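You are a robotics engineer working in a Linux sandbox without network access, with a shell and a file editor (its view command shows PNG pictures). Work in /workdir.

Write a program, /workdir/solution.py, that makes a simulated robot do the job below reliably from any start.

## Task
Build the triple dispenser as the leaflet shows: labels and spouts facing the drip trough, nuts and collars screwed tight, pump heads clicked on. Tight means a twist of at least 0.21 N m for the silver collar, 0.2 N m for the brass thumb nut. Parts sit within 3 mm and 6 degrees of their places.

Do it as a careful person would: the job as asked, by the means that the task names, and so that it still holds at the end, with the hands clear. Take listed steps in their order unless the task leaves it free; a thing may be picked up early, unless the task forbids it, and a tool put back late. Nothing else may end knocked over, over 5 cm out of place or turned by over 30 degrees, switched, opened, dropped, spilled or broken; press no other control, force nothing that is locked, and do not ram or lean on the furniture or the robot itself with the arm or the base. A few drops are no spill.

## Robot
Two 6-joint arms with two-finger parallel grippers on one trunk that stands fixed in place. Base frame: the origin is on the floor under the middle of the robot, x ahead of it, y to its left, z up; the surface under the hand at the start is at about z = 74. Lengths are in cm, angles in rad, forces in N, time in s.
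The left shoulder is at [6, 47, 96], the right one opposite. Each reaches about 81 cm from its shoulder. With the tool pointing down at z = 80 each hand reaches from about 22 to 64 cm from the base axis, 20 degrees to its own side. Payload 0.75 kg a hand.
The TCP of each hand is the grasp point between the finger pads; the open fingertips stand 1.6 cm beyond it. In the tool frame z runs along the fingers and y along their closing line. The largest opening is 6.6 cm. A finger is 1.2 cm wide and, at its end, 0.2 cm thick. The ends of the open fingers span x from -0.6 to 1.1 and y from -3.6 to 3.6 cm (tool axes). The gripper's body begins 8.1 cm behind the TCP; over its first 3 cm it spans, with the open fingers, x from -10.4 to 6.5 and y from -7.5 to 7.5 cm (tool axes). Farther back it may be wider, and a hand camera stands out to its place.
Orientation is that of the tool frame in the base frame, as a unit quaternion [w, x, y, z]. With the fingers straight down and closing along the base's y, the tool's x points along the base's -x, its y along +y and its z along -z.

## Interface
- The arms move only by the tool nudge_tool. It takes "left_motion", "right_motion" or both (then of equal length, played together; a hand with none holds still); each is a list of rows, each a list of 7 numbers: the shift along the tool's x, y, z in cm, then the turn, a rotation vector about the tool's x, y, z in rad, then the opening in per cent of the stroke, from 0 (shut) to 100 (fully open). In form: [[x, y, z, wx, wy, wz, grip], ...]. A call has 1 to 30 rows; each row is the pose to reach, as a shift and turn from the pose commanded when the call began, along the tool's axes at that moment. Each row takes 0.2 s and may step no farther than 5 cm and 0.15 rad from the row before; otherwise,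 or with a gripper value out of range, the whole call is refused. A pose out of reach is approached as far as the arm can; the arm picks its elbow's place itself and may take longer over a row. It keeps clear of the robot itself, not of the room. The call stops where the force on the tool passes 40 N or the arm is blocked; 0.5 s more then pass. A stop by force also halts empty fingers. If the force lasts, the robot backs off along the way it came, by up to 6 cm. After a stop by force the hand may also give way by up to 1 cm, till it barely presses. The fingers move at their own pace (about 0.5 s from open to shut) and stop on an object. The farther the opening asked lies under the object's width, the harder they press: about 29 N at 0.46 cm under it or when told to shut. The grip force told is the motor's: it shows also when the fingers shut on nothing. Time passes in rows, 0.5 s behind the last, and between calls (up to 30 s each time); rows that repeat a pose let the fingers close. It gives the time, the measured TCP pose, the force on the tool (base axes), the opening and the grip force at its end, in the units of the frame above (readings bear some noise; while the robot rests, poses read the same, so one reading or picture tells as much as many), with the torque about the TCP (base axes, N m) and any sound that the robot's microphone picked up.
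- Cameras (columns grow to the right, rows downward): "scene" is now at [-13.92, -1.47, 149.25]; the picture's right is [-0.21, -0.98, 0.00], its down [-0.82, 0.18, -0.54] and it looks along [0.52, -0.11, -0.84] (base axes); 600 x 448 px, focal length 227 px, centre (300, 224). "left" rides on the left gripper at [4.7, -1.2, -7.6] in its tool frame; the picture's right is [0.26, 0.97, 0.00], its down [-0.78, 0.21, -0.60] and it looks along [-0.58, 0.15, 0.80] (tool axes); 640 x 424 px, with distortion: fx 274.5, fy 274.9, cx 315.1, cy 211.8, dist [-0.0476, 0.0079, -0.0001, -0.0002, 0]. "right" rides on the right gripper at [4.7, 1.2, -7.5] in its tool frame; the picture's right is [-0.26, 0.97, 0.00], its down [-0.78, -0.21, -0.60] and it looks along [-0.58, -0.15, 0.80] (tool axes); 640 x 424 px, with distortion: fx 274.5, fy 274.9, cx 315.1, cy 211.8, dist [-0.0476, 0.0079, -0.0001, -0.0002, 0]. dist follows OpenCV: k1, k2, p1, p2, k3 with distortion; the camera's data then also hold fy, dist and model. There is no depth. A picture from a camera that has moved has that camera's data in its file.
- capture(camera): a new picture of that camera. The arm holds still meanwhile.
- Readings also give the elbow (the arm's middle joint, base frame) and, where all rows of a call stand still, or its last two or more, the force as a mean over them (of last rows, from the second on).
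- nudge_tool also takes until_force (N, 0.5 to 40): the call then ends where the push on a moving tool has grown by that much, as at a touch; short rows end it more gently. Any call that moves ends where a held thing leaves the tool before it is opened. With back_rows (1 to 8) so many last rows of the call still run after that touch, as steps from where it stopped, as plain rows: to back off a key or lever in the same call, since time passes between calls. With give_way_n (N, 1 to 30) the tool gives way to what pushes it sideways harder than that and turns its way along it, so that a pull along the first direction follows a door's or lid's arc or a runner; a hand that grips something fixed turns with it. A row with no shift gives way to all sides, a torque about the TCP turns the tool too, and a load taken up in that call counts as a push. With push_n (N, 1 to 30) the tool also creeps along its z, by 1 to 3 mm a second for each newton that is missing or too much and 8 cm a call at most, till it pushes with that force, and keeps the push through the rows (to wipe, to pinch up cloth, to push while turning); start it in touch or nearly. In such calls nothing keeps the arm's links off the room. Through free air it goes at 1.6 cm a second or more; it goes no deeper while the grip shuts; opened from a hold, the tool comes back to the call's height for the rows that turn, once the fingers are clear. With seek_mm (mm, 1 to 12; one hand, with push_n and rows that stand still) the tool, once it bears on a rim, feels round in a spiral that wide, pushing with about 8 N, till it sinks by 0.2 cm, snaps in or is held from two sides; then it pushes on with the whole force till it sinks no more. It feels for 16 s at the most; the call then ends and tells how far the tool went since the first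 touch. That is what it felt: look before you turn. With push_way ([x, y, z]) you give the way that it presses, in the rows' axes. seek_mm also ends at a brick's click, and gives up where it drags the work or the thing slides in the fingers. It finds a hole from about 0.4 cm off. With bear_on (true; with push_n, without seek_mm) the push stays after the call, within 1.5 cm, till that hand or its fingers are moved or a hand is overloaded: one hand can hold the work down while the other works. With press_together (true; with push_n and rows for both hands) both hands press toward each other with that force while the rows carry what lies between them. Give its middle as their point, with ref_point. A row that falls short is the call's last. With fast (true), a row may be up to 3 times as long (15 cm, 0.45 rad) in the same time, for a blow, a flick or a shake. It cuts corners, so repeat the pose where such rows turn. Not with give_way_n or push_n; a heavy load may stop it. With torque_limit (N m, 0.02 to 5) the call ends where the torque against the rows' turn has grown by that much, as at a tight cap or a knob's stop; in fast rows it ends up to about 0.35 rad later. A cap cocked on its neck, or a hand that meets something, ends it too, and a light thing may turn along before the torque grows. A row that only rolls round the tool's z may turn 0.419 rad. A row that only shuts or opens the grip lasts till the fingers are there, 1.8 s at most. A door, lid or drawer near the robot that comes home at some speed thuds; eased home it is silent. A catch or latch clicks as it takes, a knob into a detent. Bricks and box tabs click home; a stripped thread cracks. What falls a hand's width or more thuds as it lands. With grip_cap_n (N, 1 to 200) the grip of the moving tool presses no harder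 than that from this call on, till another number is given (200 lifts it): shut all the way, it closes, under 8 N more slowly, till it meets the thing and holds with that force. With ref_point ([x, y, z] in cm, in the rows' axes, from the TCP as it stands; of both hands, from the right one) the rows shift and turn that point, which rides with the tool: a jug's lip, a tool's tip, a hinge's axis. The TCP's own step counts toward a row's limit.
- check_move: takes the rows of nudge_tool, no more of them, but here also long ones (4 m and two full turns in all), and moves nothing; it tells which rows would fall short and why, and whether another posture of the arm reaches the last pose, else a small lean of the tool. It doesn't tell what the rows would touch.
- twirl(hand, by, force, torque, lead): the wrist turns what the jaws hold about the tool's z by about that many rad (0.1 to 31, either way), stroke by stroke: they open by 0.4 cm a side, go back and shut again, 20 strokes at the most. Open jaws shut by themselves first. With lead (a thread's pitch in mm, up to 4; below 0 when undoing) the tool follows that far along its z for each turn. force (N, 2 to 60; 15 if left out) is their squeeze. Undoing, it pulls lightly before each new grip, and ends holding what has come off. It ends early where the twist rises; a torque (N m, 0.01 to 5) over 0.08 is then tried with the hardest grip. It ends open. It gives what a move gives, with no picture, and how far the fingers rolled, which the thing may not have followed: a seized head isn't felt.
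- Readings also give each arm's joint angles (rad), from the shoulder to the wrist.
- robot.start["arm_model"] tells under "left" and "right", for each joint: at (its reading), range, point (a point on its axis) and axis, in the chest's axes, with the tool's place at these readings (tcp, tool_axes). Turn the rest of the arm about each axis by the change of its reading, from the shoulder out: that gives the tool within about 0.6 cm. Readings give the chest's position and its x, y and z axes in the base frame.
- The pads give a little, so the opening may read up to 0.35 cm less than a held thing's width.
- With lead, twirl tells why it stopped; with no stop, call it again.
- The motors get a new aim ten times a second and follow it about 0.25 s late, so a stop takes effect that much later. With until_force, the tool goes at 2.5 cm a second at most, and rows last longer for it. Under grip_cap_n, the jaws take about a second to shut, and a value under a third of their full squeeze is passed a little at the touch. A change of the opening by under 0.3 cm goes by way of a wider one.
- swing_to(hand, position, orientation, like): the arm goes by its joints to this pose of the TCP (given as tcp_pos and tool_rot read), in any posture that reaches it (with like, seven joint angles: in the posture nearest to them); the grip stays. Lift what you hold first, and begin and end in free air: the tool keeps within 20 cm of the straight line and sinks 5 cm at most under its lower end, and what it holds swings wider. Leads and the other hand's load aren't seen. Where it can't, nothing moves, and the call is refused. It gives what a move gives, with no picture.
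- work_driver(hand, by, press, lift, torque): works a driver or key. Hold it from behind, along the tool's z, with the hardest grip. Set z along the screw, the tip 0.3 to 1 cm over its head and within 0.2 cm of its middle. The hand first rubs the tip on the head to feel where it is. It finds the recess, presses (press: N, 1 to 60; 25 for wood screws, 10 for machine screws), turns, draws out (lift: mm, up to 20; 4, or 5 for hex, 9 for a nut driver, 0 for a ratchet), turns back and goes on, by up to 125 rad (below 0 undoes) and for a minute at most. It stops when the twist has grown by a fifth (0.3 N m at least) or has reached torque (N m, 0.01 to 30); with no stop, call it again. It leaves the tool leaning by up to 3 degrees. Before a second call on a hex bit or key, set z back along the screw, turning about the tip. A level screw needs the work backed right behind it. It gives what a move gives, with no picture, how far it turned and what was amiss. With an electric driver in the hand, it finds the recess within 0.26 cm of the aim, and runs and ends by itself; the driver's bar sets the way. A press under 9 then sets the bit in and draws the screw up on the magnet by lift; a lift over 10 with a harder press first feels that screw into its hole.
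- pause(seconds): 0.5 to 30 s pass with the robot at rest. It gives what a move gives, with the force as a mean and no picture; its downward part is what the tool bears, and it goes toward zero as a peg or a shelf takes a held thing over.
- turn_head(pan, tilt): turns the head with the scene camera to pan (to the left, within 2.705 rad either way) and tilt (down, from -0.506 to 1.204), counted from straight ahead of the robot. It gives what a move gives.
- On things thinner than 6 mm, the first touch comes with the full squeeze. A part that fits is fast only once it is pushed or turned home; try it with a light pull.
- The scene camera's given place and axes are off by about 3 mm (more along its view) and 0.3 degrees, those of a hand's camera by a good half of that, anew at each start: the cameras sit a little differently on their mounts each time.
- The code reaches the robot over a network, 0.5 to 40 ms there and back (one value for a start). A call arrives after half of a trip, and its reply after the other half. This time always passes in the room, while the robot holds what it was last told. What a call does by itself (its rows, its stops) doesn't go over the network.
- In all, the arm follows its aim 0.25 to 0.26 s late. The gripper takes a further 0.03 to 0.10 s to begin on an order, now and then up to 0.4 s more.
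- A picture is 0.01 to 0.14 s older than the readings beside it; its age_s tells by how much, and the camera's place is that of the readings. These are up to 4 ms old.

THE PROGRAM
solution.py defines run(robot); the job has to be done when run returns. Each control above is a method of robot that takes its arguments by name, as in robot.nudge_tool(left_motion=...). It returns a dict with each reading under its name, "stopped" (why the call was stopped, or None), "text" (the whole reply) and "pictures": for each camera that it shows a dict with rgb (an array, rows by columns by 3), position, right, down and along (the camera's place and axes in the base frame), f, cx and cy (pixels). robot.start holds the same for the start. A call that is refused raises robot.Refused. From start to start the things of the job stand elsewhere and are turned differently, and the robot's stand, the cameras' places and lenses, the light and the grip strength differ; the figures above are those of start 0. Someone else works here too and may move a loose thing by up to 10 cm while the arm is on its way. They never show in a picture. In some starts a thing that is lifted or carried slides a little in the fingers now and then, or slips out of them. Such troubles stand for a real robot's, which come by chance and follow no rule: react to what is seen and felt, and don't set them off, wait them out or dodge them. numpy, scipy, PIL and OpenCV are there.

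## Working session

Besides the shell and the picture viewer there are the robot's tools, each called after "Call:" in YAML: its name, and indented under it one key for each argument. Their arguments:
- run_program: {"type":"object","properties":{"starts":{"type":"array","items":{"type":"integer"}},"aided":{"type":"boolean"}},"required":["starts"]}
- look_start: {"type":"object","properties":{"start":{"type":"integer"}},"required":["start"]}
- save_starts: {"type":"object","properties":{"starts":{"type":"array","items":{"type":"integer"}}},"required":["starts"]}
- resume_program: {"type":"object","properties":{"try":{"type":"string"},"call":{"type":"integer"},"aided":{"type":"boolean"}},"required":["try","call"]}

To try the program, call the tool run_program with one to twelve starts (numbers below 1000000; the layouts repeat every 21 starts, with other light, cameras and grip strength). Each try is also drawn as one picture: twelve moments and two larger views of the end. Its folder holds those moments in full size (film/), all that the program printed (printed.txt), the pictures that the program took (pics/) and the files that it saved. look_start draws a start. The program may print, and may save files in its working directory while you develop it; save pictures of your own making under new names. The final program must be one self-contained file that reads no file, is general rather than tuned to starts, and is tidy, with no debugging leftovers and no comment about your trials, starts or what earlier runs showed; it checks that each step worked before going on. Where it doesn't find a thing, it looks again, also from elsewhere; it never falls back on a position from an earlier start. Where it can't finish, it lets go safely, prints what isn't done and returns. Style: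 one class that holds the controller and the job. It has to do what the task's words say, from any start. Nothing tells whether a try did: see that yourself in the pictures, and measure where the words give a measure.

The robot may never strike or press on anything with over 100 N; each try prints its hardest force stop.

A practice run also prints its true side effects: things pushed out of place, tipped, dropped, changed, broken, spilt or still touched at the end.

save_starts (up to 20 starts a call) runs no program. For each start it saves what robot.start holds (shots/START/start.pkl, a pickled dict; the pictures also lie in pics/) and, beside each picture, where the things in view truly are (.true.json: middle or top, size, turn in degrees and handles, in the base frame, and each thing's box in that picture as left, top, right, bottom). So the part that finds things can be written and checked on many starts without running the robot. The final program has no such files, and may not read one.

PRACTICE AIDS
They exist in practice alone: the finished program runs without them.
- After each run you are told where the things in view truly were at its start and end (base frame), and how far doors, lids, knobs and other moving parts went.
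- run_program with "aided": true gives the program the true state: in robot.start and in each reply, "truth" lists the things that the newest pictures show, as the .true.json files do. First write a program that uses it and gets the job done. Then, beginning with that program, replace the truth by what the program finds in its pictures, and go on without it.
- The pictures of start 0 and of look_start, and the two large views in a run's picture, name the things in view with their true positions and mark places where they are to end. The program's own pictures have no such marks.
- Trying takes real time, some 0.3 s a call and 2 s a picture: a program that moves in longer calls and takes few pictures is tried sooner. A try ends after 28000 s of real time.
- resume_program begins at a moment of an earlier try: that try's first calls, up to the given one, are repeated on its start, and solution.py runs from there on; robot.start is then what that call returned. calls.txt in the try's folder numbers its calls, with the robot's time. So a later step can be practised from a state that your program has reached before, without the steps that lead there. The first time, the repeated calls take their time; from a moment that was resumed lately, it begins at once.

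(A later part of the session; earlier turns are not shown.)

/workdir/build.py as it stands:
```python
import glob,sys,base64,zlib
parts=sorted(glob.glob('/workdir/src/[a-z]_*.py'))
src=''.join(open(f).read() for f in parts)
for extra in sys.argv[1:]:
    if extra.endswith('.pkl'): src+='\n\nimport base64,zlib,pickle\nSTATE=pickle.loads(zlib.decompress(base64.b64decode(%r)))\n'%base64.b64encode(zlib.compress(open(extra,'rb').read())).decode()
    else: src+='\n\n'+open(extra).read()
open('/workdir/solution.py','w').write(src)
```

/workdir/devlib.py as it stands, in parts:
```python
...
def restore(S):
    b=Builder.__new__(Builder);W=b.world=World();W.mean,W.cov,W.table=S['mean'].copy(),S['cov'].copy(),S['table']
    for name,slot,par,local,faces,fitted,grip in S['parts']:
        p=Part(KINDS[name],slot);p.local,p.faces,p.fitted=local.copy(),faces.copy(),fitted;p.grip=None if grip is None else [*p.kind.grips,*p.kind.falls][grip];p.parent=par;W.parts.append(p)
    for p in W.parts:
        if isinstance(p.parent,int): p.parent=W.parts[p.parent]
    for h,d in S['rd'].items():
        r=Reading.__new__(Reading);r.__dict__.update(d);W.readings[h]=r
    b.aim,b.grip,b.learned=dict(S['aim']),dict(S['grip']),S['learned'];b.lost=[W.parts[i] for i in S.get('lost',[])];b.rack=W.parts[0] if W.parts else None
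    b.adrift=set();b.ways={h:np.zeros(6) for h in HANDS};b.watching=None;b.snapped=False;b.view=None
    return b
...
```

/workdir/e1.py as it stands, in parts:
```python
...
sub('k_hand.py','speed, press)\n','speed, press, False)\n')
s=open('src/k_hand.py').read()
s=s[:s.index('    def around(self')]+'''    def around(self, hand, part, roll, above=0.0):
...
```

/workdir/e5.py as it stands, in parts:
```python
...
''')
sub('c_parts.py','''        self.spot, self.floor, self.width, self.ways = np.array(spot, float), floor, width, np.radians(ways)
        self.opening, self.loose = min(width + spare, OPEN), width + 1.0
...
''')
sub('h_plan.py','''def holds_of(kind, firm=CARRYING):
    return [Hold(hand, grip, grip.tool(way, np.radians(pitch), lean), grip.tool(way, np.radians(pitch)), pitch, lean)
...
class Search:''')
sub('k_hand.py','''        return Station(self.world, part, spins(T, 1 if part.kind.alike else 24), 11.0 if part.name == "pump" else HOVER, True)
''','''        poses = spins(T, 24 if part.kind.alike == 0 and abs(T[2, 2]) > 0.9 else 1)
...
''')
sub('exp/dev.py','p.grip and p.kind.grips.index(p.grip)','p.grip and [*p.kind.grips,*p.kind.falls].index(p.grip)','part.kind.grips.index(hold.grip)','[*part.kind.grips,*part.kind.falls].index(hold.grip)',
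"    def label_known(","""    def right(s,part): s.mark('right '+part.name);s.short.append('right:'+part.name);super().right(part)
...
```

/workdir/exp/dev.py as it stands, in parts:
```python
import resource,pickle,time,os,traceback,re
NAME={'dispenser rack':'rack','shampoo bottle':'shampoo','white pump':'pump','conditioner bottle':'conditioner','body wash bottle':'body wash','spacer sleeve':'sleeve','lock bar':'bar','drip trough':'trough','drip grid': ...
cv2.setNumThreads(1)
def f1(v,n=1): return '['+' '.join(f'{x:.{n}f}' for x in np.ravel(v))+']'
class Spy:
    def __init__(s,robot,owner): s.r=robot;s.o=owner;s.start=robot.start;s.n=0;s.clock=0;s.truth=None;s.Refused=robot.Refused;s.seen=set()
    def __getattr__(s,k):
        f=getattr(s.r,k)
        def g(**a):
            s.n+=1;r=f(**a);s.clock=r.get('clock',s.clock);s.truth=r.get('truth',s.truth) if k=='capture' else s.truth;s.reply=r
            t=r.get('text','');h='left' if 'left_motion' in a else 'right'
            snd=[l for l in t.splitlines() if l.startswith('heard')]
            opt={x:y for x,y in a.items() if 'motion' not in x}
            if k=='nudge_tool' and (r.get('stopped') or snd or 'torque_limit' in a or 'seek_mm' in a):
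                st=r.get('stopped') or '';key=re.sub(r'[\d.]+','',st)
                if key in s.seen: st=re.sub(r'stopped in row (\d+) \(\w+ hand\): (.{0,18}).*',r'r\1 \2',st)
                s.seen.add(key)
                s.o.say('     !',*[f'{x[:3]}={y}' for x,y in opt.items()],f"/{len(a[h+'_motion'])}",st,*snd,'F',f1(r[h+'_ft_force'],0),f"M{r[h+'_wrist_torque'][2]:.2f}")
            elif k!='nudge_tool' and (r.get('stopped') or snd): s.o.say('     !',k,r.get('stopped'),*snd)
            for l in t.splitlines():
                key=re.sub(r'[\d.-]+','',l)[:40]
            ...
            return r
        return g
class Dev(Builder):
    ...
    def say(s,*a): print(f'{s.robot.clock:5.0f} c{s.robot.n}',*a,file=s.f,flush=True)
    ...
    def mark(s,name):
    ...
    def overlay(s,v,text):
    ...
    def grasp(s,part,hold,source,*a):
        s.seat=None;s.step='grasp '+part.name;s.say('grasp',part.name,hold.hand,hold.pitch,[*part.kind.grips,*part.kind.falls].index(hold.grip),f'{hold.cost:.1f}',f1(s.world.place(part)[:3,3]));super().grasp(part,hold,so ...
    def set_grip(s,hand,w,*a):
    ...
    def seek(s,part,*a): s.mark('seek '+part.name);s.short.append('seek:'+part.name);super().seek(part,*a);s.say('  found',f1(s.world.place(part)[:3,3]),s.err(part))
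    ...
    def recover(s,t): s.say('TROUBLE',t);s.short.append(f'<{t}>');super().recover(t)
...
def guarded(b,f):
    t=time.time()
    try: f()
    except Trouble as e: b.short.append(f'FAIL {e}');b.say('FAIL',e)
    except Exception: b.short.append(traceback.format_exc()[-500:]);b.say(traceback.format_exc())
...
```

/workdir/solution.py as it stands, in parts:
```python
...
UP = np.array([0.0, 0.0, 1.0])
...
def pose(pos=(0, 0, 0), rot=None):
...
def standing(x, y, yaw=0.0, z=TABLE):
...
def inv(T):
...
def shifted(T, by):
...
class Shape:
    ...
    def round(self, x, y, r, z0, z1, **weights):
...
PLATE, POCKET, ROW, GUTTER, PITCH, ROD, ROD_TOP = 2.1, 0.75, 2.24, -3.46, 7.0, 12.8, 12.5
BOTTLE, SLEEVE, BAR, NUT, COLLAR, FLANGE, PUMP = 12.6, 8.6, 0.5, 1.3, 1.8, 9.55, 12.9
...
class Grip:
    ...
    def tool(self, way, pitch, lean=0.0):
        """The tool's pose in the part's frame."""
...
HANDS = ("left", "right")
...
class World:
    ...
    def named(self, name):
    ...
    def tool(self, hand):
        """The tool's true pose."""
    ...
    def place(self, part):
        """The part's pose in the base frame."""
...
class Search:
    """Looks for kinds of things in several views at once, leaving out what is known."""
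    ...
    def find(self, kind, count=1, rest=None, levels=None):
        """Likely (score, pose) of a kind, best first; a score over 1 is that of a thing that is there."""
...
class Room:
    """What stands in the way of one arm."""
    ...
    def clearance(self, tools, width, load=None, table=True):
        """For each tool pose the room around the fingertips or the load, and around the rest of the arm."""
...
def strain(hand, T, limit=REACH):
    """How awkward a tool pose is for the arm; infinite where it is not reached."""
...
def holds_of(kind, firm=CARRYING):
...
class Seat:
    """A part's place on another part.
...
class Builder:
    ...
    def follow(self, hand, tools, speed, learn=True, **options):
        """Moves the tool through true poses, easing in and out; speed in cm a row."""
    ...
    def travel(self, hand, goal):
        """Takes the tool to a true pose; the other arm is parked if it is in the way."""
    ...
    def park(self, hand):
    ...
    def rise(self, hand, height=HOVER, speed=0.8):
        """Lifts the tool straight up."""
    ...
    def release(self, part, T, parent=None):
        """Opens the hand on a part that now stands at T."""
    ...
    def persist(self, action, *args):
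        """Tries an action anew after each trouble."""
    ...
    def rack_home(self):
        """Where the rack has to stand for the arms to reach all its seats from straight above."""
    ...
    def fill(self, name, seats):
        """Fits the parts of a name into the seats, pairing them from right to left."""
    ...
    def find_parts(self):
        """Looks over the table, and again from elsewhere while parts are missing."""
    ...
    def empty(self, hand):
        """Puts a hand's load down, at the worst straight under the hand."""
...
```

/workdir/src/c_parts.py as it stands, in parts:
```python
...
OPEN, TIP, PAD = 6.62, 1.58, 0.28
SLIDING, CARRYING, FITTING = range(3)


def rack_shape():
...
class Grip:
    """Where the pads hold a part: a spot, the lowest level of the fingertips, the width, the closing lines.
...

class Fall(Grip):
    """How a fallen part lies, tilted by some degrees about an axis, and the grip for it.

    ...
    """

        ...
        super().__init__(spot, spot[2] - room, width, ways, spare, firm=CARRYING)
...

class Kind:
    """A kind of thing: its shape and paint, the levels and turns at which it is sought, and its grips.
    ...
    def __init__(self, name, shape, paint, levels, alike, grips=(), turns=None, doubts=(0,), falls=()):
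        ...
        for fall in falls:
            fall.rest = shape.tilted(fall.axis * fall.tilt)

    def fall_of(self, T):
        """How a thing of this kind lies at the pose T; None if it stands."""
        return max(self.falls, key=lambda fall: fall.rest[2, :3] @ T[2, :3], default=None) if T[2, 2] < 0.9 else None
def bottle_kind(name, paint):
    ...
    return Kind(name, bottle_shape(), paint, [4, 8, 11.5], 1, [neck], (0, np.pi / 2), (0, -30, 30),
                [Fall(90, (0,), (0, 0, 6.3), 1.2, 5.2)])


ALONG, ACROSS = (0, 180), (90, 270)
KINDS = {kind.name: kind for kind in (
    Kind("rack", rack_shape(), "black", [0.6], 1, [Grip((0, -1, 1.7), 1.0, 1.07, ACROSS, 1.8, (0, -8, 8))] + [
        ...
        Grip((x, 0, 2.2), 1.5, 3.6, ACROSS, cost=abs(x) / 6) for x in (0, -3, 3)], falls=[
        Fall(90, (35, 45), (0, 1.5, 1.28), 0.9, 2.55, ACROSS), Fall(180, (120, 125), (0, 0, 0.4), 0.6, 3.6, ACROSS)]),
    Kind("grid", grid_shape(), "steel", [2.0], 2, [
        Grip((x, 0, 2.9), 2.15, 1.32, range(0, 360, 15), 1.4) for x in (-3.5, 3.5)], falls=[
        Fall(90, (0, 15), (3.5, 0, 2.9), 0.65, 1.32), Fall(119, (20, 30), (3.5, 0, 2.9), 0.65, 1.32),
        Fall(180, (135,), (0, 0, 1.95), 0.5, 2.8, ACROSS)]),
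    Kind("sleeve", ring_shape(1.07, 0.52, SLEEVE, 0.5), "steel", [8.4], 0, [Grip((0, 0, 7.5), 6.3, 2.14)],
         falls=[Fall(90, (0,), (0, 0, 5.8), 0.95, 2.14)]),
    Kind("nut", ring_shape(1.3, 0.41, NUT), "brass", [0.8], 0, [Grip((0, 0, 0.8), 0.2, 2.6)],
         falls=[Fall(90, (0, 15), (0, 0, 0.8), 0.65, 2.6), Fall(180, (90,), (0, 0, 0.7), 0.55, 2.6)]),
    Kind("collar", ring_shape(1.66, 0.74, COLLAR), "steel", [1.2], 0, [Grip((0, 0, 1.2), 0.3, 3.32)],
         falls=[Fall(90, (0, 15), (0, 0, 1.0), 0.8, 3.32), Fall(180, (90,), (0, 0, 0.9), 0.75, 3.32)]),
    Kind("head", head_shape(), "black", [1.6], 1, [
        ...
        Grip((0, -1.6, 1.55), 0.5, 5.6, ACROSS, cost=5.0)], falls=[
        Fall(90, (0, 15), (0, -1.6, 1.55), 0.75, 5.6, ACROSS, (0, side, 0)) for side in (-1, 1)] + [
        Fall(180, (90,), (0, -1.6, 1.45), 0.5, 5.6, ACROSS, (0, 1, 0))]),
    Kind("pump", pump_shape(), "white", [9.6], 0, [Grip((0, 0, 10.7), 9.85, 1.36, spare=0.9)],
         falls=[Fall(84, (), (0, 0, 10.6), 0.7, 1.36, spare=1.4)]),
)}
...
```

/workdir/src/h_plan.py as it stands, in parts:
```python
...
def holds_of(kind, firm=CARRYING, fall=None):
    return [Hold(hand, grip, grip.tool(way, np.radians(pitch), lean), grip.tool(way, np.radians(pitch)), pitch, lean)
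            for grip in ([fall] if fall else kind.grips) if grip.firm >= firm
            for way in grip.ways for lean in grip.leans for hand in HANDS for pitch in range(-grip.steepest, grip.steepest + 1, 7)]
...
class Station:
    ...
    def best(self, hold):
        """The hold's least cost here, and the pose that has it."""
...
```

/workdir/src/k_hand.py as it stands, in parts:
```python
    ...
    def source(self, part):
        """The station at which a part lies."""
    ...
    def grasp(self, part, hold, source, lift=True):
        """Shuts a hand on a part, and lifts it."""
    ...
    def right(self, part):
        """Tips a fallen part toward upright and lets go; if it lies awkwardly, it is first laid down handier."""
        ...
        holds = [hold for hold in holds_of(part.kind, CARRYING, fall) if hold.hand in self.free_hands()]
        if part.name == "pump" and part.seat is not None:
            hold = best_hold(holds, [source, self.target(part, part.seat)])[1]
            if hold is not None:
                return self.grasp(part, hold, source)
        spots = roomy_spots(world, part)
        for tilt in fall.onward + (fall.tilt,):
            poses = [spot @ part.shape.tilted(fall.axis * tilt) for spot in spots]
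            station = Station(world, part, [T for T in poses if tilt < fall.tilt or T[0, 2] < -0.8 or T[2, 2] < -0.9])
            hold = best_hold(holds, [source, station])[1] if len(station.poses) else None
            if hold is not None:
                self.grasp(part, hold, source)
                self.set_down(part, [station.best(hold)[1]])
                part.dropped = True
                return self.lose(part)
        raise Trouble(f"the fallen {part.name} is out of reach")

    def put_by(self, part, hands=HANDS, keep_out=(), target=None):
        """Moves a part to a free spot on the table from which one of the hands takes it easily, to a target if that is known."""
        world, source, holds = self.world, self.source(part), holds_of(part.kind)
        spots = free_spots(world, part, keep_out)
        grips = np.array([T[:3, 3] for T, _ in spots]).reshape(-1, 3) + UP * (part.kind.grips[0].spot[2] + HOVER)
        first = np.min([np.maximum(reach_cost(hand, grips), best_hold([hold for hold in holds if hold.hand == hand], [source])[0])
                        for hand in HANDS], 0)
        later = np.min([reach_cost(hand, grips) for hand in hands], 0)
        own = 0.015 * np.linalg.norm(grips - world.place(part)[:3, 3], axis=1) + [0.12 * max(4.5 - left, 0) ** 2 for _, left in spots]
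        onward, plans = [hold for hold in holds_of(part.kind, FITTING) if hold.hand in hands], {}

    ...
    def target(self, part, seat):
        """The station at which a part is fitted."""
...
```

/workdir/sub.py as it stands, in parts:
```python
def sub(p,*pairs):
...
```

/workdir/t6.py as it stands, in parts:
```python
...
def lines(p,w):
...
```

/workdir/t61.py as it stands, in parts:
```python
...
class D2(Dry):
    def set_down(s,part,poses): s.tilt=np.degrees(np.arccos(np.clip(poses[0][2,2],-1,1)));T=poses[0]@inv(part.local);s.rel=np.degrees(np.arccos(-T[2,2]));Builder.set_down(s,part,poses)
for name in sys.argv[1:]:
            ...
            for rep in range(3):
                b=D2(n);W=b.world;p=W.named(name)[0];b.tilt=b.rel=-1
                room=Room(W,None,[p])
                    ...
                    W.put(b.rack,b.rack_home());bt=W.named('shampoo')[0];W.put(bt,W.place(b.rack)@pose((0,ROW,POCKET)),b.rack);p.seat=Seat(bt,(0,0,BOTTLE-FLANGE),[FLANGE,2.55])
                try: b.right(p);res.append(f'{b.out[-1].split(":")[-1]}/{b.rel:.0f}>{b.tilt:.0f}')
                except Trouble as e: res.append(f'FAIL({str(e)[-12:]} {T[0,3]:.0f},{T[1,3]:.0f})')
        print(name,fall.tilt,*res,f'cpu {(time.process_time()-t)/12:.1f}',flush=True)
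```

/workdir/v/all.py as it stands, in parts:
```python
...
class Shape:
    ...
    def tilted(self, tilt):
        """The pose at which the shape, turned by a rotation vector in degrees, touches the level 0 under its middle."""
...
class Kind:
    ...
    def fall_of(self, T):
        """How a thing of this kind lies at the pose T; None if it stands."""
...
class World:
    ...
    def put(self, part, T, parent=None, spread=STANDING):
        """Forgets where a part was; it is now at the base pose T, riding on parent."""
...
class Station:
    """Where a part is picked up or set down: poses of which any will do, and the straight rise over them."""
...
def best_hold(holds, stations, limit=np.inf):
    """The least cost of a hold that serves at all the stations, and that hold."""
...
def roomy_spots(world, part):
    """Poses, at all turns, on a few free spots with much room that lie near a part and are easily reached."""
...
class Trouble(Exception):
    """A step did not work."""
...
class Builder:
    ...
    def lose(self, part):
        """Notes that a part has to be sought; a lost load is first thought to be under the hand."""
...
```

```bash
cd /workdir; cat > e6.py <<'E'
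from sub import sub
s=open('src/c_parts.py').read()
a=s.index('class Fall(Grip)');b=s.index('class Kind:')
s=s[:a]+'''class Fall:
    """How a fallen part lies, tilted by some degrees about an axis, and the tilts at which it may be let go.

    Its grips are given by a spot, how far the fingertips reach below that, the width and the closing lines.
    """

    def __init__(self, tilt, onward, *grips, axis=(1, 0, 0)):
        self.tilt, self.onward, self.axis = tilt, onward, np.array(axis, float)
        self.grips = [Grip(spot, spot[2] - room, width, ways, 2.0, cost=0.5 * k, firm=CARRYING)
                      for k, (spot, room, width, ways) in enumerate(grips)]


'''+s[b:]
open('src/c_parts.py','w').write(s)
sub('c_parts.py','''            fall.rest = shape.tilted(fall.axis * fall.tilt)
''','''            fall.rest = shape.tilted(fall.axis * fall.tilt)
            for grip in fall.grips:
                grip.rest = fall.rest
''','[Fall(90, (0,), (0, 0, 6.3), 1.2, 5.2)]','[Fall(90, (0,), *[((0, 0, z), 1.2, 5.2, ALONG) for z in (6.3, 3.5)])]',
'''        Fall(90, (35, 45), (0, 1.5, 1.28), 0.9, 2.55, ACROSS), Fall(180, (120, 125), (0, 0, 0.4), 0.6, 3.6, ACROSS)]),''',
'''        Fall(90, (35, 45), *[((x, 1.5, 1.28), 0.9, 2.55, ACROSS) for x in (0, -3, 3)]),
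        Fall(180, (123, -123), *[((x, 0, 0.4), 0.6, 3.6, ACROSS) for x in (0, -3, 3)])]),''',
'''        Fall(90, (0, 15), (3.5, 0, 2.9), 0.65, 1.32), Fall(119, (20, 30), (3.5, 0, 2.9), 0.65, 1.32),
        Fall(180, (135,), (0, 0, 1.95), 0.5, 2.8, ACROSS)]),''',
'''        Fall(tilt, (0, 15, 28), *[((x, 0, 2.9), 0.65, 1.32, ALONG) for x in (-3.5, 3.5)]) for tilt in (90, 119)] + [
        Fall(180, (135, -135), *[((x, 0, 1.95), 0.5, 2.8, ACROSS) for x in (0, -3, 3)])]),''',
'[Fall(90, (0,), (0, 0, 5.8), 0.95, 2.14)]','[Fall(90, (0,), *[((0, 0, z), 0.95, 2.14, ALONG) for z in (5.8, 7.5, 3.5)])]',
'[Fall(90, (0, 15), (0, 0, 0.8), 0.65, 2.6), Fall(180, (90,), (0, 0, 0.7), 0.55, 2.6)]','[Fall(90, (0, 15), ((0, 0, 0.8), 0.65, 2.6, ALONG)), Fall(180, (90,), ((0, 0, 0.7), 0.55, 2.6, ALONG))]',
'[Fall(90, (0, 15), (0, 0, 1.0), 0.8, 3.32), Fall(180, (90,), (0, 0, 0.9), 0.75, 3.32)]','[Fall(90, (0, 15), ((0, 0, 1.0), 0.8, 3.32, ALONG)), Fall(180, (90,), ((0, 0, 0.9), 0.75, 3.32, ALONG))]',
'''        Fall(90, (0, 15), (0, -1.6, 1.55), 0.75, 5.6, ACROSS, (0, side, 0)) for side in (-1, 1)] + [
        Fall(180, (90,), (0, -1.6, 1.45), 0.5, 5.6, ACROSS, (0, 1, 0))]),''',
'''        Fall(90, (0, 15, 33), ((0, -1.6, 1.55), 0.75, 5.6, ACROSS), ((0, 0, 1), 0.1, 2.0, ALONG), axis=(0, side, 0)) for side in (-1, 1)] + [
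        Fall(180, (90, -90), ((0, -1.6, 1.45), 0.5, 5.6, ACROSS), ((0, 0, 0.7), 0.8, 2.4, ALONG), axis=(0, 1, 0))]),''',
'[Fall(84, (), (0, 0, 10.6), 0.7, 1.36, spare=1.4)]','[Fall(84, (), ((0, 0, 10.6), 0.7, 1.36, ALONG))]',
'ALONG, ACROSS = (0, 180), (90, 270)\n','','SLIDING, CARRYING, FITTING = range(3)\n','SLIDING, CARRYING, FITTING = range(3)\nALONG, ACROSS = (0, 180), (90, 270)\n')
sub('h_plan.py','([fall] if fall else kind.grips)','(fall or kind).grips','> -0.45','> -0.53')
sub('k_hand.py','''                self.grasp(part, hold, source)
                self.set_down(part, [station.best(hold)[1]])''','''                part.local = source.best(hold)[1]
                self.grasp(part, hold, source)
                self.set_down(part, [station.best(hold)[1]])''','if tilt < fall.tilt or T[0, 2] < -0.8 or T[2, 2] < -0.9]','if tilt < fall.tilt or T[0, 2 if tilt < 180 else 0] < -0.8]')
sub('exp/dev.py','[*p.kind.grips,*p.kind.falls]','all_grips(p.kind)','[*part.kind.grips,*part.kind.falls]','all_grips(part.kind)','class Spy:','def all_grips(k): return [*k.grips,*(g for f in k.falls for g in f.grips)]\nclass Spy:')
E
python3 e6.py; sed -i 's/\[\*p.kind.grips,\*p.kind.falls\]\[grip\]/[*p.kind.grips,*(g for f in p.kind.falls for g in f.grips)][grip]/' devlib.py
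python3 - <<'E'
s=open('/workdir/t61.py').read()
s=s.replace("""                try: b.right(p);res.append(f'{b.out[-1].split(":")[-1]}/{b.rel:.0f}>{b.tilt:.0f}')
""","""                try:
                    b.right(p);r=f'{b.out[-1].split(":")[-1]}/{b.rel:.0f}>{b.tilt:.0f}'
                    if abs(b.tilt-fall.tilt)<1: W.put(p,b.last);b.right(p);r=f'm+{b.out[-1].split(":")[-1]}/{b.rel:.0f}>{b.tilt:.0f}'
                    res.append(r)
""").replace("s.tilt=np.deg","s.last=poses[0];s.tilt=np.deg").replace("b.tilt=b.rel=-1","b.tilt=b.rel=-9").replace("{str(e)[-12:]} ","{str(e)[-5:]} ")
open('/workdir/t61.py','w').write(s)
E
(python3 t61.py shampoo sleeve nut collar > v/o1.txt 2>&1 &  python3 t61.py head trough grid pump > v/o2.txt 2>&1; wait); cat v/o1.txt v/o2.txt
```

```text
shampoo 90 FAIL(reach 25,34) m+l0/0>90 l35/55>0 l35/55>0 l35/55>0 r35/55>0 FAIL(reach 25,26) l35/55>0 m+r35/55>0 r35/55>0 r35/55>0 m+l0/0>90 cpu 0.9
sleeve 90 m+l7/7>90 l35/55>0 m+r35/55>0 l35/55>0 m+l35/55>0 m+l35/55>0 m+r0/0>90 r35/55>0 m+l0/0>90 m+r0/0>90 m+l0/0>90 m+r0/0>90 cpu 1.2
nut 90 l28/47>15 m+l28/47>15 l35/55>0 m+l0/0>90 l21/54>15 m+l49/41>0 r35/55>0 r35/55>0 l35/55>0 m+l0/0>90 r21/54>15 r28/47>15 cpu 1.1
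nut 180 l35/55>90 l35/55>90 l35/55>90 FAIL(reach 28,5) l35/55>90 l35/55>90 m+l35/55>90 FAIL(reach 41,31) r35/55>90 l35/55>90 r35/55>90 l35/55>90 cpu 1.7
collar 90 l21/54>15 m+r35/55>0 l21/54>15 m+l0/0>90 m+r35/55>0 r28/47>15 l35/55>0 r35/55>0 m+l0/0>90 m+l21/54>15 r21/54>15 m+l28/47>15 cpu 1.6
collar 180 l35/55>90 r42/48>90 l42/48>90 l35/55>90 r35/55>90 r35/55>90 r35/55>90 l35/55>90 r35/55>90 r35/55>90 l35/55>90 l35/55>90 cpu 1.6
head 90 l0/57>33 l14/43>33 l35/55>0 FAIL(reach 61,16) FAIL( head 44,35) m+l0/0>90 r42/48>0 r7/50>33 m+r7/50>33 FAIL( head 30,12) l35/55>0 l28/47>15 cpu 1.0
head 90 l0/57>33 l21/54>15 FAIL( head 30,43) l35/55>0 FAIL( head 27,22) l0/57>33 l7/50>33 r35/55>0 FAIL(reach 41,30) FAIL(reach 61,-11) FAIL( head 39,37) FAIL(reach 55,-7) cpu 0.8
head 180 FAIL(reach 25,-12) l35/55>90 l35/55>90 m+l0/0>180 r35/55>90 m+l0/0>180 r35/55>90 m+r35/55>90 m+r0/0>180 m+l0/0>180 l35/55>90 FAIL(reach 56,-11) cpu 1.1
trough 90 l14/56>35 l0/55>35 l14/56>35 l0/55>35 r0/55>35 l14/56>35 l0/55>35 r0/55>35 r0/55>35 l0/55>35 r0/55>35 l0/55>35 cpu 1.7
trough 180 l0/57>123 l0/57>123 l0/57>123 l7/57>123 r0/57>123 FAIL(reach 25,20) l0/57>123 l0/57>123 r0/57>123 r0/57>123 r0/57>123 m+r0/57>123 cpu 1.9
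grid 90 l35/55>0 l35/55>0 l35/55>0 l35/55>0 l35/55>0 m+l21/54>15 r21/54>15 r7/55>28 r35/55>0 r35/55>0 r35/55>0 r35/55>0 cpu 2.4
grid 119 m+l35/56>28 m+l0/0>119 r35/56>28 m+l0/0>119 m+l0/0>119 m+l0/0>119 m+r0/0>119 m+r0/0>119 r35/56>28 m+l35/56>28 m+l49/55>15 r49/55>15 cpu 2.1
grid 180 l0/45>135 l14/47>135 r0/45>135 l7/45>135 l0/45>135 l0/45>135 r7/45>135 r0/45>135 r0/45>135 r0/45>135 l0/45>135 r14/47>135 cpu 1.1
pump 84 l28/-9>-9 m+l0/0>84 l28/-9>-9 m+l28/0>84 m+r0/0>84 FAIL(reach 32,-17) r28/-9>-9 FAIL(reach 39,-26) r28/-9>-9 l28/-9>-9 m+l0/0>84 r28/-9>-9 cpu 0.5
```

```bash
cd /workdir; python3 - <<'E'
from sub import sub
s=open('src/k_hand.py').read()
a=s.index('        if part.name == "pump" and part.seat is not None:');b=s.index('    def put_by(')
s=s[:a]+'''        spots = roomy_spots(world, part)
        goals = [Station(world, part, [spot @ part.shape.tilted(fall.axis * tilt) for spot in spots]) for tilt in fall.onward]
        goals = goals or [self.target(part, part.seat)]

        def plan(start):
            return next(((hold, goal) for goal in goals if (hold := best_hold(holds, [start, goal])[1])), (None, None))

        hold, goal = plan(source)
        if hold is None:
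            handy = [spot @ fall.rest for spot in spots if plan(Station(world, part, [spot @ fall.rest], picking=True))[0]]
            goal = Station(world, part, handy)
            hold = best_hold(holds, [source, goal])[1] if handy else None
        if hold is None:
            raise Trouble(f"the fallen {part.name} is out of reach")
        part.local = source.best(hold)[1]
        self.grasp(part, hold, source)
        if fall.onward or goal not in goals:
            self.set_down(part, [goal.best(hold)[1]])
            part.dropped = True
            self.lose(part)

'''+s[b:]
open('src/k_hand.py','w').write(s)
sub('c_parts.py','((0, 0, 1), 0.1, 2.0, ALONG)','((0, 0, 1), 0.45, 2.0, ALONG)')
E
(python3 t61.py shampoo sleeve nut collar > v/o1.txt 2>&1 &  python3 t61.py head grid pump > v/o2.txt 2>&1; wait); cat v/o1.txt v/o2.txt
```

```text
shampoo 90 FAIL(reach 25,34) m+l35/55>0 l35/55>0 l35/55>0 l35/55>0 r35/55>0 FAIL(reach 25,26) l35/55>0 m+r35/55>0 r35/55>0 r35/55>0 m+l35/55>0 cpu 2.0
sleeve 90 m+l35/55>0 l35/55>0 m+r35/55>0 l35/55>0 m+l35/55>0 m+l35/55>0 m+r35/55>0 r35/55>0 m+l35/55>0 m+r35/55>0 m+l35/55>0 m+r35/55>0 cpu 5.0
nut 90 l28/47>15 m+l21/54>15 l35/55>0 m+l21/54>15 l21/54>15 m+l21/54>15 r35/55>0 r35/55>0 l35/55>0 m+l28/47>15 r21/54>15 r28/47>15 cpu 2.1
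nut 180 l35/55>90 l35/55>90 l35/55>90 FAIL(reach 28,5) l35/55>90 l35/55>90 m+l35/55>90 FAIL(reach 41,31) r35/55>90 l35/55>90 r35/55>90 l35/55>90 cpu 2.0
collar 90 l21/54>15 m+r35/55>0 l21/54>15 m+l21/54>15 m+r28/47>15 r28/47>15 l35/55>0 r35/55>0 m+l35/55>0 m+l21/54>15 r21/54>15 m+l28/47>15 cpu 3.0
collar 180 l35/55>90 r42/48>90 l42/48>90 l35/55>90 r35/55>90 r35/55>90 r35/55>90 l35/55>90 r35/55>90 r35/55>90 l35/55>90 l35/55>90 cpu 1.2
head 90 l0/57>33 l14/43>33 l35/55>0 FAIL(reach 61,16) m+l35/55>0 m+l7/50>33 r42/48>0 r7/50>33 m+r7/50>33 m+l35/55>0 l35/55>0 l28/47>15 cpu 3.5
head 90 l0/57>33 l21/54>15 m+l0/57>33 l35/55>0 m+l35/55>0 l0/57>33 l7/50>33 r35/55>0 FAIL(reach 41,30) FAIL(reach 61,-11) m+l35/55>0 FAIL(reach 55,-7) cpu 3.7
head 180 FAIL(reach 25,-12) l35/55>90 l35/55>90 m+l35/55>90 r35/55>90 m+l35/55>90 r35/55>90 m+r35/55>90 m+r35/55>90 m+l35/55>90 l35/55>90 FAIL(reach 56,-11) cpu 3.4
grid 90 l35/55>0 l7/55>28 m+l7/55>28 r35/55>0 l42/48>0 l21/54>15 r35/55>0 r21/54>15 r35/55>0 m+r35/55>0 m+r7/55>28 r35/55>0 cpu 2.0
grid 119 l49/55>15 m+l35/56>28 m+l35/56>28 m+l35/56>28 l35/56>28 l35/56>28 FAIL(reach 40,32) r35/56>28 r49/55>15 r49/55>15 m+l35/56>28 m+l35/56>28 cpu 2.7
grid 180 l0/45>135 l0/45>135 r0/45>135 l0/45>135 l7/45>135 l0/45>135 l0/45>135 r7/45>135 r7/45>135 m+r0/45>135 r14/47>135 r0/45>135 cpu 1.1
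pump 84 r28/-9>-9 l28/-9>-9 m+l28/0>84 m+l28/14>84 l28/-9>-9 l28/-9>-9 m+r28/7>84 m+P/28>84 r28/-9>-9 m+l28/0>84 m+l28/7>84 m+l28/14>84 cpu 2.0
```

```bash
cd /workdir; cat > exp/g1.py <<'E'
class G(Dev):
    def spoil(s,part,fall,tilt,lift=0):
        W=s.world;now=part.kind.fall_of(W.place(part));s.mark(f'spoil {part.name} {tilt}')
        holds=[h for h in holds_of(part.kind,CARRYING,now)];source=s.source(part)
        spots=roomy_spots(W,part);poses=[sp@part.shape.tilted(fall.axis*tilt) for sp in spots]
        if lift:
            hold=best_hold(holds,[source])[1];part.local=source.best(hold)[1];s.grasp(part,hold,source);h=hold.hand
            T=min(poses,key=lambda T:strain(h,shifted(T,UP*lift)@inv(part.local),59)+10*(np.min(Room(W,h).clearance([shifted(T,UP*lift)@inv(part.local)],4.))<.3))
            s.travel(h,shifted(T,UP*(lift+1.5))@inv(part.local));s.follow(h,[shifted(T,UP*lift)@inv(part.local)],.5)
            s.release(part,standing(*T[:2,3]));s.follow(h,[W.tool(h)@pose(-3*UP)],.3);s.rise(h,6)
        else:
            goal=Station(W,part,poses);hold=best_hold(holds,[source,goal])[1]
            if hold is None: raise Trouble('no spoil')
            if part.parent is None: part.local=source.best(hold)[1]
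            s.grasp(part,hold,source);s.set_down(part,[goal.best(hold)[1]])
        part.dropped=True;s.lose(part)
    def views_of(s,*a):
        v=super().views_of(*a);s.last_views=v;return v
    def regain(s,part,T,parent,views):
        super().regain(part,T,parent,views);s.overlay(views[-1],'regain '+part.name)
    def force(s,part,fall):
        spot=s.world.place(part)[:3,3].copy()
        try: s.seek(part)
        except Trouble as e: s.say('SEEK FAILED',e)
        got=part.kind.fall_of(s.world.place(part));s.short.append(f'{part.name}:{fall.tilt}->{"lost" if s.lost else got and got.tilt}')
        if s.lost or got is None or (got is not fall and part.name in('nut','collar')):
            views=s.views_of(part,spot+UP,(24,20))
            f=Search(s.world,views,(spot[0]-12,spot[0]+12,spot[1]-12,spot[1]+12),[part]).find(part.kind,1,fall.rest)
            s.say('forced',[(round(c,2),f1(T[:3,3])) for c,T in f])
            if part not in s.lost: s.lost.append(part)
            s.regain(part,f[0][1],None,views)
    def trial(s,name,steps):
        W=s.world
        def ease_of(p):
            return best_hold([h for h in holds_of(p.kind) if h.pitch>=35 or name=='trough'],[s.source(p)])[0]
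        part=min(W.named(name),key=ease_of)
        try:
            if ease_of(part)==np.inf and name!='pump': s.put_by(part)
            for k,tilt,lift in steps:
                fall=part.kind.falls[k]
                try: s.spoil(part,fall,tilt,lift)
                except Trouble as e:
                    s.say('SPOIL',e);s.short.append(f'<{e}>');s.recover(e);continue
                s.force(part,fall)
            s.persist(lambda:None)
            if name=='pump': s.persist(s.fit,part,part.seat)
            s.short.append('OK')
        except Exception as e:
            s.say(traceback.format_exc());s.short.append(f'FAIL {e}');s.lost=[]
            if part.parent is None: W.put(part,standing(*W.place(part)[:2,3]))
            for h in HANDS: s.empty(h)
    def go(s):
        n=int(re.findall(r'start(\d+)',os.getcwd())[-1]) if 'start' in os.getcwd() else -1
        s.find_parts();W=s.world;s.stand_at=W.place(W.named('stand')[0]);s.say('cwd',os.getcwd())
        job=JOBS.get(n) or list(JOBS.values())[int(abs(W.place(s.rack)[1,3])*1000)%len(JOBS)]
        for name,steps in job:
            if name=='pump':
                s.persist(s.shove,s.rack,s.rack_home());s.fill('shampoo',[Seat(s.rack,(0,ROW,POCKET),[PLATE-POCKET])])
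                for p in W.named('pump'): p.seat=Seat(W.named('shampoo')[0],(0,0,BOTTLE-FLANGE),[FLANGE,2.55])
            s.trial(name,steps)
        for h in HANDS: s.park(h)
JOBS={0:[('sleeve',[(0,90,0)]),('conditioner',[(0,90,0)]),('pump',[(0,84,0)])],
      1:[('nut',[(0,90,0),(1,180,0)]),('collar',[(0,90,0),(1,180,0)])],
      3:[('head',[(1,90,0),(2,180,0)]),('body wash',[(0,90,0)])],
      6:[('trough',[(0,78,3.2),(1,147,0)]),('grid',[(0,90,0),(2,180,0)])]}
def run(robot):
    b=G(robot);guarded(b,b.go)
E
python3 build.py exp/dev.py exp/g1.py; python3 -m pyflakes solution.py 2>/dev/null | head; grep -h cwd runs/*/log.txt | head -2; cat runs/019_start32/printed.txt | tail -3
```

```text
The dispenser is built.
>tr >he >he >he >co D t g ~ ~ s c b >sl s s >ba b >nu ~ n n p p p c <the fingers do not get around the collar> c ~ c ~ h ~ h h | anchors 17 real 3114 cpu 285 MB 278
```

Call:
run_program:
  starts: [0,1,3,6]
  aided: true

```text
start 0: the program ran to its end; ended at 429 s after 227 calls; force stops 0; side effects: none; picture: runs/020_start0/film.png
truly, at the start (base frame, cm): dispenser rack middle [43.5, -12.2, 80.2], turned -90.0 degrees; shampoo bottle middle [41.1, 8.0, 80.3], turned -99.0 degrees; white pump middle [55.4, -35.7, 81.5], turned 86.0 degrees; conditioner bottle middle [67.8, 19.1, 80.3], turned -175.0 degrees; white pump middle [55.0, -41.2, 81.5], turned 86.0 degrees; body wash bottle middle [43.3, 37.8, 80.3], turned -125.0 degrees; white pump middle [54.5, -46.6, 81.5], turned 86.0 degrees; spacer sleeve middle [34.4, 33.1, 78.3], turned 102.0 degrees; spacer sleeve middle [47.5, 24.7, 78.3], turned 85.0 degrees; lock bar middle [63.0, -7.0, 75.6], turned -89.0 degrees; drip trough middle [30.8, -12.3, 75.3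], turned -87.0 degrees; drip grid middle [31.3, -33.9, 75.7], turned -106.0 degrees; silver collar middle [57.1, -27.0, 74.9], turned -100.0 degrees; black pump head middle [64.5, -32.5, 75.0], turned 179.0 degrees; silver collar middle [42.0, -52.9, 74.9], turned -157.0 degrees; black pump head middle [32.5, -52.5, 75.0], turned -21.0 degrees
truly, at the end (base frame, cm): dispenser rack middle [43.5, -12.2, 80.2], turned -90.0 degrees; shampoo bottle middle [44.4, 14.5, 80.3], turned -75.0 degrees; white pump middle [55.4, -35.7, 81.5], turned 86.0 degrees; conditioner bottle middle [62.5, 27.4, 80.3], turned 178.0 degrees; white pump middle [55.0, -41.2, 81.5], turned 86.0 degrees; body wash bottle middle [43.3, 37.8, 80.3], turned -125.0 degrees; white pump middle [54.5, -46.6, 81.5], turned 86.0 degrees; spacer sleeve middle [52.3, 31.7, 78.3], turned -60.0 degrees; spacer sleeve middle [47.5, 24.7, 78.3], turned 85.0 degrees; lock bar middle [63.0, -7.0, 75.6], turned -89.0 degrees; drip trough middle [31.0, -12.0, 75.3], turned -88.0 degrees; drip grid middle [32.9, -36.0, 75.4], turned 89.0 degrees; black pump head middle [64.5, -32.5, 75.0], turned 179.0 degrees; silver collar middle [42.0, -52.9, 74.9], turned -157.0 degrees; black pump head middle [32.5, -52.5, 75.0], turned -21.0 degrees; silver collar middle [44.2, -39.4, 74.9], turned 18.0 degrees
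>sl seek:sleeve sleeve:90->90 right:sleeve >sl seek:sleeve OK >co seek:conditioner conditioner:90->90 right:conditioner >co seek:conditioner OK >sh <the grid is not where it should be> seek:grid right:grid >gr seek:grid right:grid <the grid was not caught> right:grid <the grid was not caught> right:grid <the grid was not caught> right:grid <the grid was not caught> right:grid <the grid was not caught> FAIL the grid was not caught | anchors 3 real 508 cpu 75 MB 298

start 1: the program ran to its end; ended at 445 s after 217 calls; force stops 0; side effects: none; picture: runs/020_start1/film.png
truly, at the start (base frame, cm): dispenser rack middle [51.9, 4.1, 80.2], turned -92.0 degrees; shampoo bottle middle [43.8, 28.3, 80.3], turned 1.0 degrees; white pump middle [52.6, -19.7, 81.5], turned 83.0 degrees; conditioner bottle middle [60.0, 37.2, 80.3], turned -7.0 degrees; white pump middle [51.9, -25.2, 81.5], turned 83.0 degrees; body wash bottle middle [34.5, 21.8, 80.3], turned 171.0 degrees; white pump middle [51.3, -30.6, 81.5], turned 83.0 degrees; spacer sleeve middle [34.2, 33.3, 78.3], turned 125.0 degrees; spacer sleeve middle [50.1, 31.1, 78.3], turned 117.0 degrees; lock bar middle [66.3, 6.6, 75.6], turned -88.0 degrees; drip trough middle [30.5, 6.1, 75.3], turned 92.0 degrees; drip grid middle [35.5, -24.1, 75.7], turned -84.0 degrees; silver collar middle [39.9, -1.4, 74.9], turned -155.0 degrees; black pump head middle [42.8, -17.0, 75.0], turned -90.0 degrees; silver collar middle [37.0, -8.9, 74.9], turned 128.0 degrees; black pump head middle [41.8, -28.4, 75.0], turned 20.0 degrees
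truly, at the end (base frame, cm): dispenser rack middle [51.9, 4.1, 80.2], turned -92.0 degrees; shampoo bottle middle [43.8, 28.3, 80.3], turned 1.0 degrees; white pump middle [52.6, -19.7, 81.5], turned 83.0 degrees; conditioner bottle middle [60.0, 37.2, 80.3], turned -7.0 degrees; white pump middle [51.9, -25.2, 81.5], turned 83.0 degrees; body wash bottle middle [34.5, 21.8, 80.3], turned 171.0 degrees; white pump middle [51.3, -30.6, 81.5], turned 83.0 degrees; spacer sleeve middle [34.2, 33.3, 78.3], turned 125.0 degrees; spacer sleeve middle [50.1, 31.1, 78.3], turned 117.0 degrees; lock bar middle [66.3, 6.6, 75.6], turned -88.0 degrees; drip trough middle [30.5, 6.1, 75.3], turned 92.0 degrees; drip grid middle [35.5, -24.1, 75.7], turned -84.0 degrees; silver collar middle [39.9, -1.4, 74.9], turned -155.0 degrees; black pump head middle [42.8, -17.0, 75.0], turned -90.0 degrees; silver collar middle [37.0, -8.9, 74.9], turned 128.0 degrees; black pump head middle [41.8, -28.4, 75.0], turned 20.0 degrees
>nu seek:nut nut:90->90 >nu seek:nut nut:180->None right:nut >nu seek:nut right:nut >nu seek:nut right:nut >nu seek:nut OK >co seek:collar collar:90->90 <no spoil> <no spoil> right:collar >co seek:collar OK | anchors 2 real 527 cpu 70 MB 278

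start 3: the program ran to its end; ended at 383 s after 207 calls; force stops 0; side effects: none; picture: runs/020_start3/film.png
truly, at the start (base frame, cm): dispenser rack middle [46.4, -12.6, 80.2], turned 83.0 degrees; shampoo bottle middle [32.6, 2.9, 80.3], turned -49.0 degrees; white pump middle [50.9, -39.1, 81.5], turned 98.0 degrees; conditioner bottle middle [29.8, 23.8, 80.3], turned -154.0 degrees; white pump middle [51.7, -44.6, 81.5], turned 98.0 degrees; body wash bottle middle [56.2, 9.2, 80.3], turned 123.0 degrees; white pump middle [52.5, -50.0, 81.5], turned 98.0 degrees; spacer sleeve middle [38.3, 11.1, 78.3], turned 61.0 degrees; spacer sleeve middle [41.8, 29.6, 78.3], turned 53.0 degrees; lock bar middle [61.2, -12.8, 75.6], turned -90.0 degrees; drip trough middle [31.2, -21.0, 75.3], turned -70.0 degrees; drip grid middle [27.7, -46.5, 75.7], turned -94.0 degrees; silver collar middle [61.5, -33.0, 74.9], turned -95.0 degrees; black pump head middle [37.6, -36.6, 75.0], turned 34.0 degrees; silver collar middle [34.4, -44.7, 74.9], turned -79.0 degrees; black pump head middle [35.7, -55.0, 75.0], turned 151.0 degrees
truly, at the end (base frame, cm): dispenser rack middle [46.4, -12.6, 80.2], turned 83.0 degrees; shampoo bottle middle [32.6, 2.9, 80.3], turned -49.0 degrees; white pump middle [50.9, -39.1, 81.5], turned 98.0 degrees; conditioner bottle middle [29.8, 23.8, 80.3], turned -154.0 degrees; white pump middle [51.7, -44.6, 81.5], turned 98.0 degrees; body wash bottle middle [50.1, 14.1, 80.3], turned 61.0 degrees; white pump middle [52.5, -50.0, 81.5], turned 98.0 degrees; spacer sleeve middle [38.3, 11.1, 78.3], turned 61.0 degrees; spacer sleeve middle [41.8, 29.6, 78.3], turned 53.0 degrees; lock bar middle [61.2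, -12.8, 75.6], turned -90.0 degrees; drip trough middle [31.2, -21.0, 75.3], turned -70.0 degrees; drip grid middle [27.7, -46.5, 75.7], turned -94.0 degrees; silver collar middle [61.5, -33.0, 74.9], turned -95.0 degrees; black pump head middle [37.6, -36.6, 75.0], turned 34.0 degrees; silver collar middle [34.4, -44.7, 74.9], turned -79.0 degrees; black pump head middle [41.7, -55.6, 75.0], turned 96.0 degrees
>he seek:head head:90->90 >he seek:head head:180->180 right:head >he seek:head right:head >he seek:head OK >bo seek:body wash body wash:90->90 right:body wash >bo seek:body wash OK | anchors 3 real 445 cpu 62 MB 298

start 6: the program ran to its end; ended at 258 s after 157 calls; force stops 0; side effects: none; picture: runs/020_start6/film.png
truly, at the start (base frame, cm): dispenser rack middle [47.5, -1.0, 80.2], turned -87.0 degrees; shampoo bottle middle [60.6, 15.0, 80.3], turned -13.0 degrees; white pump middle [50.2, -28.3, 81.5], turned 83.0 degrees; conditioner bottle middle [26.3, 18.3, 80.3], turned 166.0 degrees; white pump middle [49.5, -33.8, 81.5], turned 83.0 degrees; body wash bottle middle [63.9, 23.9, 80.3], turned -65.0 degrees; white pump middle [48.9, -39.3, 81.5], turned 83.0 degrees; spacer sleeve middle [29.3, 35.0, 78.3], turned 69.0 degrees; spacer sleeve middle [35.2, 37.0, 78.3], turned 81.0 degrees; lock bar middle [61.1, -4.6, 75.6], turned -89.0 degrees; drip trough middle [34.9, 6.3, 75.3], turned -78.0 degrees; drip grid middle [38.0, -27.6, 75.7], turned 113.0 degrees; silver collar middle [70.3, -33.5, 74.9], turned -29.0 degrees; black pump head middle [65.1, -51.0, 75.0], turned -18.0 degrees; silver collar middle [57.8, -24.6, 74.9], turned 3.0 degrees; black pump head middle [51.7, -49.3, 75.0], turned -14.0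 degrees
truly, at the end (base frame, cm): dispenser rack middle [47.5, -1.0, 80.2], turned -87.0 degrees; shampoo bottle middle [60.6, 15.0, 80.3], turned -13.0 degrees; white pump middle [50.2, -28.3, 81.5], turned 83.0 degrees; conditioner bottle middle [26.3, 18.3, 80.3], turned 166.0 degrees; white pump middle [49.5, -33.8, 81.5], turned 83.0 degrees; body wash bottle middle [63.9, 23.9, 80.3], turned -65.0 degrees; white pump middle [48.9, -39.3, 81.5], turned 83.0 degrees; spacer sleeve middle [29.3, 35.0, 78.3], turned 69.0 degrees; spacer sleeve middle [35.2, 37.0, 78.3], turned 81.0 degrees; lock bar middle [61.1, -4.6, 75.6], turned -89.0 degrees; drip trough middle [45.2, 46.8, 75.3], turned 0.0 degrees; drip grid middle [45.3, -58.2, 75.4], turned -24.0 degrees; silver collar middle [70.3, -33.5, 74.9], turned -29.0 degrees; black pump head middle [65.1, -51.0, 75.0], turned -18.0 degrees; silver collar middle [57.8, -24.6, 74.9], turned 3.0 degrees; black pump head middle [51.7, -49.3, 75.0], turned -14.0 degrees
FAIL 'NoneType' object is not subscriptable >tr >gr seek:grid grid:90->180 <the grid is not where it should be> <the grid is not where it should be> seek:grid right:grid <the grid is not where it should be> seek:grid right:grid <the grid is not where it should be> seek:grid right:grid <the grid is not where it should be> seek:grid right:grid <the grid is not where it should be> seek:grid right:grid <the grid was not caught> right:grid <the grid was not caught> FAIL the grid was not caught | anchors 2 real 322 cpu 50 MB 277
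```

```bash
cd /workdir; python3 lr.py 020_start0 255 345 'lower|  in ' | cut -c1-130; echo; python3 lr.py 020_start6 50 200 'lower|  in '| cut -c1-130; grep -A8 Traceback runs/020_start6/log.txt | head -12
```

```text
259 #41 sightings .82@[62.2 27.5]t0 .23@[51.8 29.9]t0 .20@[63.8 29.7]t90
259 found [62.2 27.5 74.0] [-.26 .09 0]-179
259 grasp shampoo left 0 0 .0 [41.4 8.0 74.0]
265 #42 l shampoo e[-.03 -.03 0]180
268 #43 l shampoo e[-.03 -.03 0]180
271 width 2.41 29.3
274 #44 l shampoo e[.01 .03 .08]180
283 down shampoo [44.9 14.4 74.0]
283 grasp grid right 0 1 .0 [32.0 -34.1 74.0]
288 #45 r NOT SEEN grid e[1.85 7.39 -.05]0
288 TROUBLE the grid is not where it should be
291 == seek grid
298 #47 sightings 2.12@[30.1 -41.6]t180 1.84@[30.7 -13.7]t119 .61@[30.8 -16.5]t90
309 #49 sightings 2.20@[30.1 -41.7]t180 .59@[24.5 -55.2]t90 .56@[24.5 -51.1]t90
309 found [30.1 -41.8 77.4] [.31 -.26 3.40]-0
309 == right grid
309 grasp grid right 0 6 .0 [30.1 -41.8 77.4]
317 #50 r grid e[-.04 -.23 3.38]-0
319 #51 r grid e[-.07 -.36 3.38]-0
325 width 2.62 29.5
334 #52 r grid e[1.01 .28 3.45]1
337 ! unt=14.025929351453573 /11 stopped in row 11 (right hand): the force on the tool changed by as much as was asked; the comman
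344 down grid [32.3 -35.5 74.0]
344 == seek grid

61 #14 l trough e[-.01 .09 .01]-0
64 #15 l trough e[0 .09 -.01]-0
66 width 3.46 33.3
68 Traceback (most recent call last):
73 #16 l trough e[-.08 .10 -.05]-0
80 down trough [44.9 47.1 74.0]
80 == spoil grid 90
80 grasp grid right 42 0 3.9 [37.8 -27.5 74.0]
89 #17 r grid e[.02 -.08 -.02]-0
91 #18 r grid e[.03 -.09 -.02]-0
98 width 1.14 32.6
109 #19 r grid e[.74 1.66 1.48]1
120 down grid [45.1 -58.0 74.0]
120 == seek grid
128 #21 sightings 1.85@[47.2 -70.2]t180 1.37@[22.7 -56.2]t180 1.17@[32.4 -68.7]t90
137 #23 sightings 1.24@[43.6 -55.9]t180 1.12@[41.7 -68.7]t90 1.03@[51.7 -68.8]t90
137 found [43.6 -55.9 77.4] [-1.71 2.30 3.40]0
137 == spoil grid 180
137 grasp grid right 0 6 .0 [43.6 -55.9 77.4]
142 #24 r NOT SEEN grid e[-1.45 2.12 3.40]0
142 SPOIL the grid is not where it should be
142 TROUBLE the grid is not where it should be
146 == seek grid
151 #26 sightings 1.63@[22.6 -59.9]t180 1.60@[22.6 -54.0]t180 1.19@[34.3 -68.4]t90
159 #28 sightings 1.10@[22.4 -60.1]t90 .76@[32.0 -68.3]t90 .71@[22.3 -63.2]t90
159 found [20.7 -60.1 75.4] [-24.64 -1.91 1.40]-66
159 == right grid
159 grasp grid right 35 2 2.8 [20.7 -60.1 75.4]
166 #29 r NOT SEEN grid e[-240 -2.36 1.33]-65
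166 TROUBLE the grid is not where it should be
169 == seek grid
174 found [20.8 -60.0 75.3] [-24.55 -1.82 1.33]-67
174 == right grid
174 grasp grid right 35 2 2.8 [20.8 -60.0 75.3]
178 #32 r grid e[-24.18 -2.07 1.32]-65
181 #33 r NOT SEEN grid e[-24.18 -2.07 1.32]-65
181 TROUBLE the grid is not where it should be
185 == seek grid
189 found [20.5 -59.6 75.3] [-24.83 -1.36 1.32]-67
189 == right grid
189 grasp grid right 35 2 2.8 [20.5 -59.6 75.3]
193 #36 r grid e[-24.18 -1.60 1.29]-65
196 #37 r NOT SEEN grid e[-24.18 -1.60 1.29]-65
196 TROUBLE the grid is not where it should be
200 == seek grid
   68 c39 Traceback (most recent call last):
  File "solution.py", line 2631, in trial
    try: s.spoil(part,fall,tilt,lift)
         ~~~~~~~^^^^^^^^^^^^^^^^^^^^^
  File "solution.py", line 2598, in spoil
    T=min(poses,key=lambda T:strain(h,shifted(T,UP*lift)@inv(part.local),59)+10*(np.min(Room(W,h).clearance([shifted(T,UP*lift)@inv(part.local)],4.))<.3))
  File "solution.py", line 2598, in <lambda>
    T=min(poses,key=lambda T:strain(h,shifted(T,UP*lift)@inv(part.local),59)+10*(np.min(Room(W,h).clearance([shifted(T,UP*lift)@inv(part.local)],4.))<.3))
                                                                                        ~~~~~~~~~~~~~~~~~~~^^^^^^^^^^^^^^^^^^^^^^^^^^^^^^^^^^^^^^^^^
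--
  254 c155 Traceback (most recent call last):
  File "solution.py", line 2635, in trial
```

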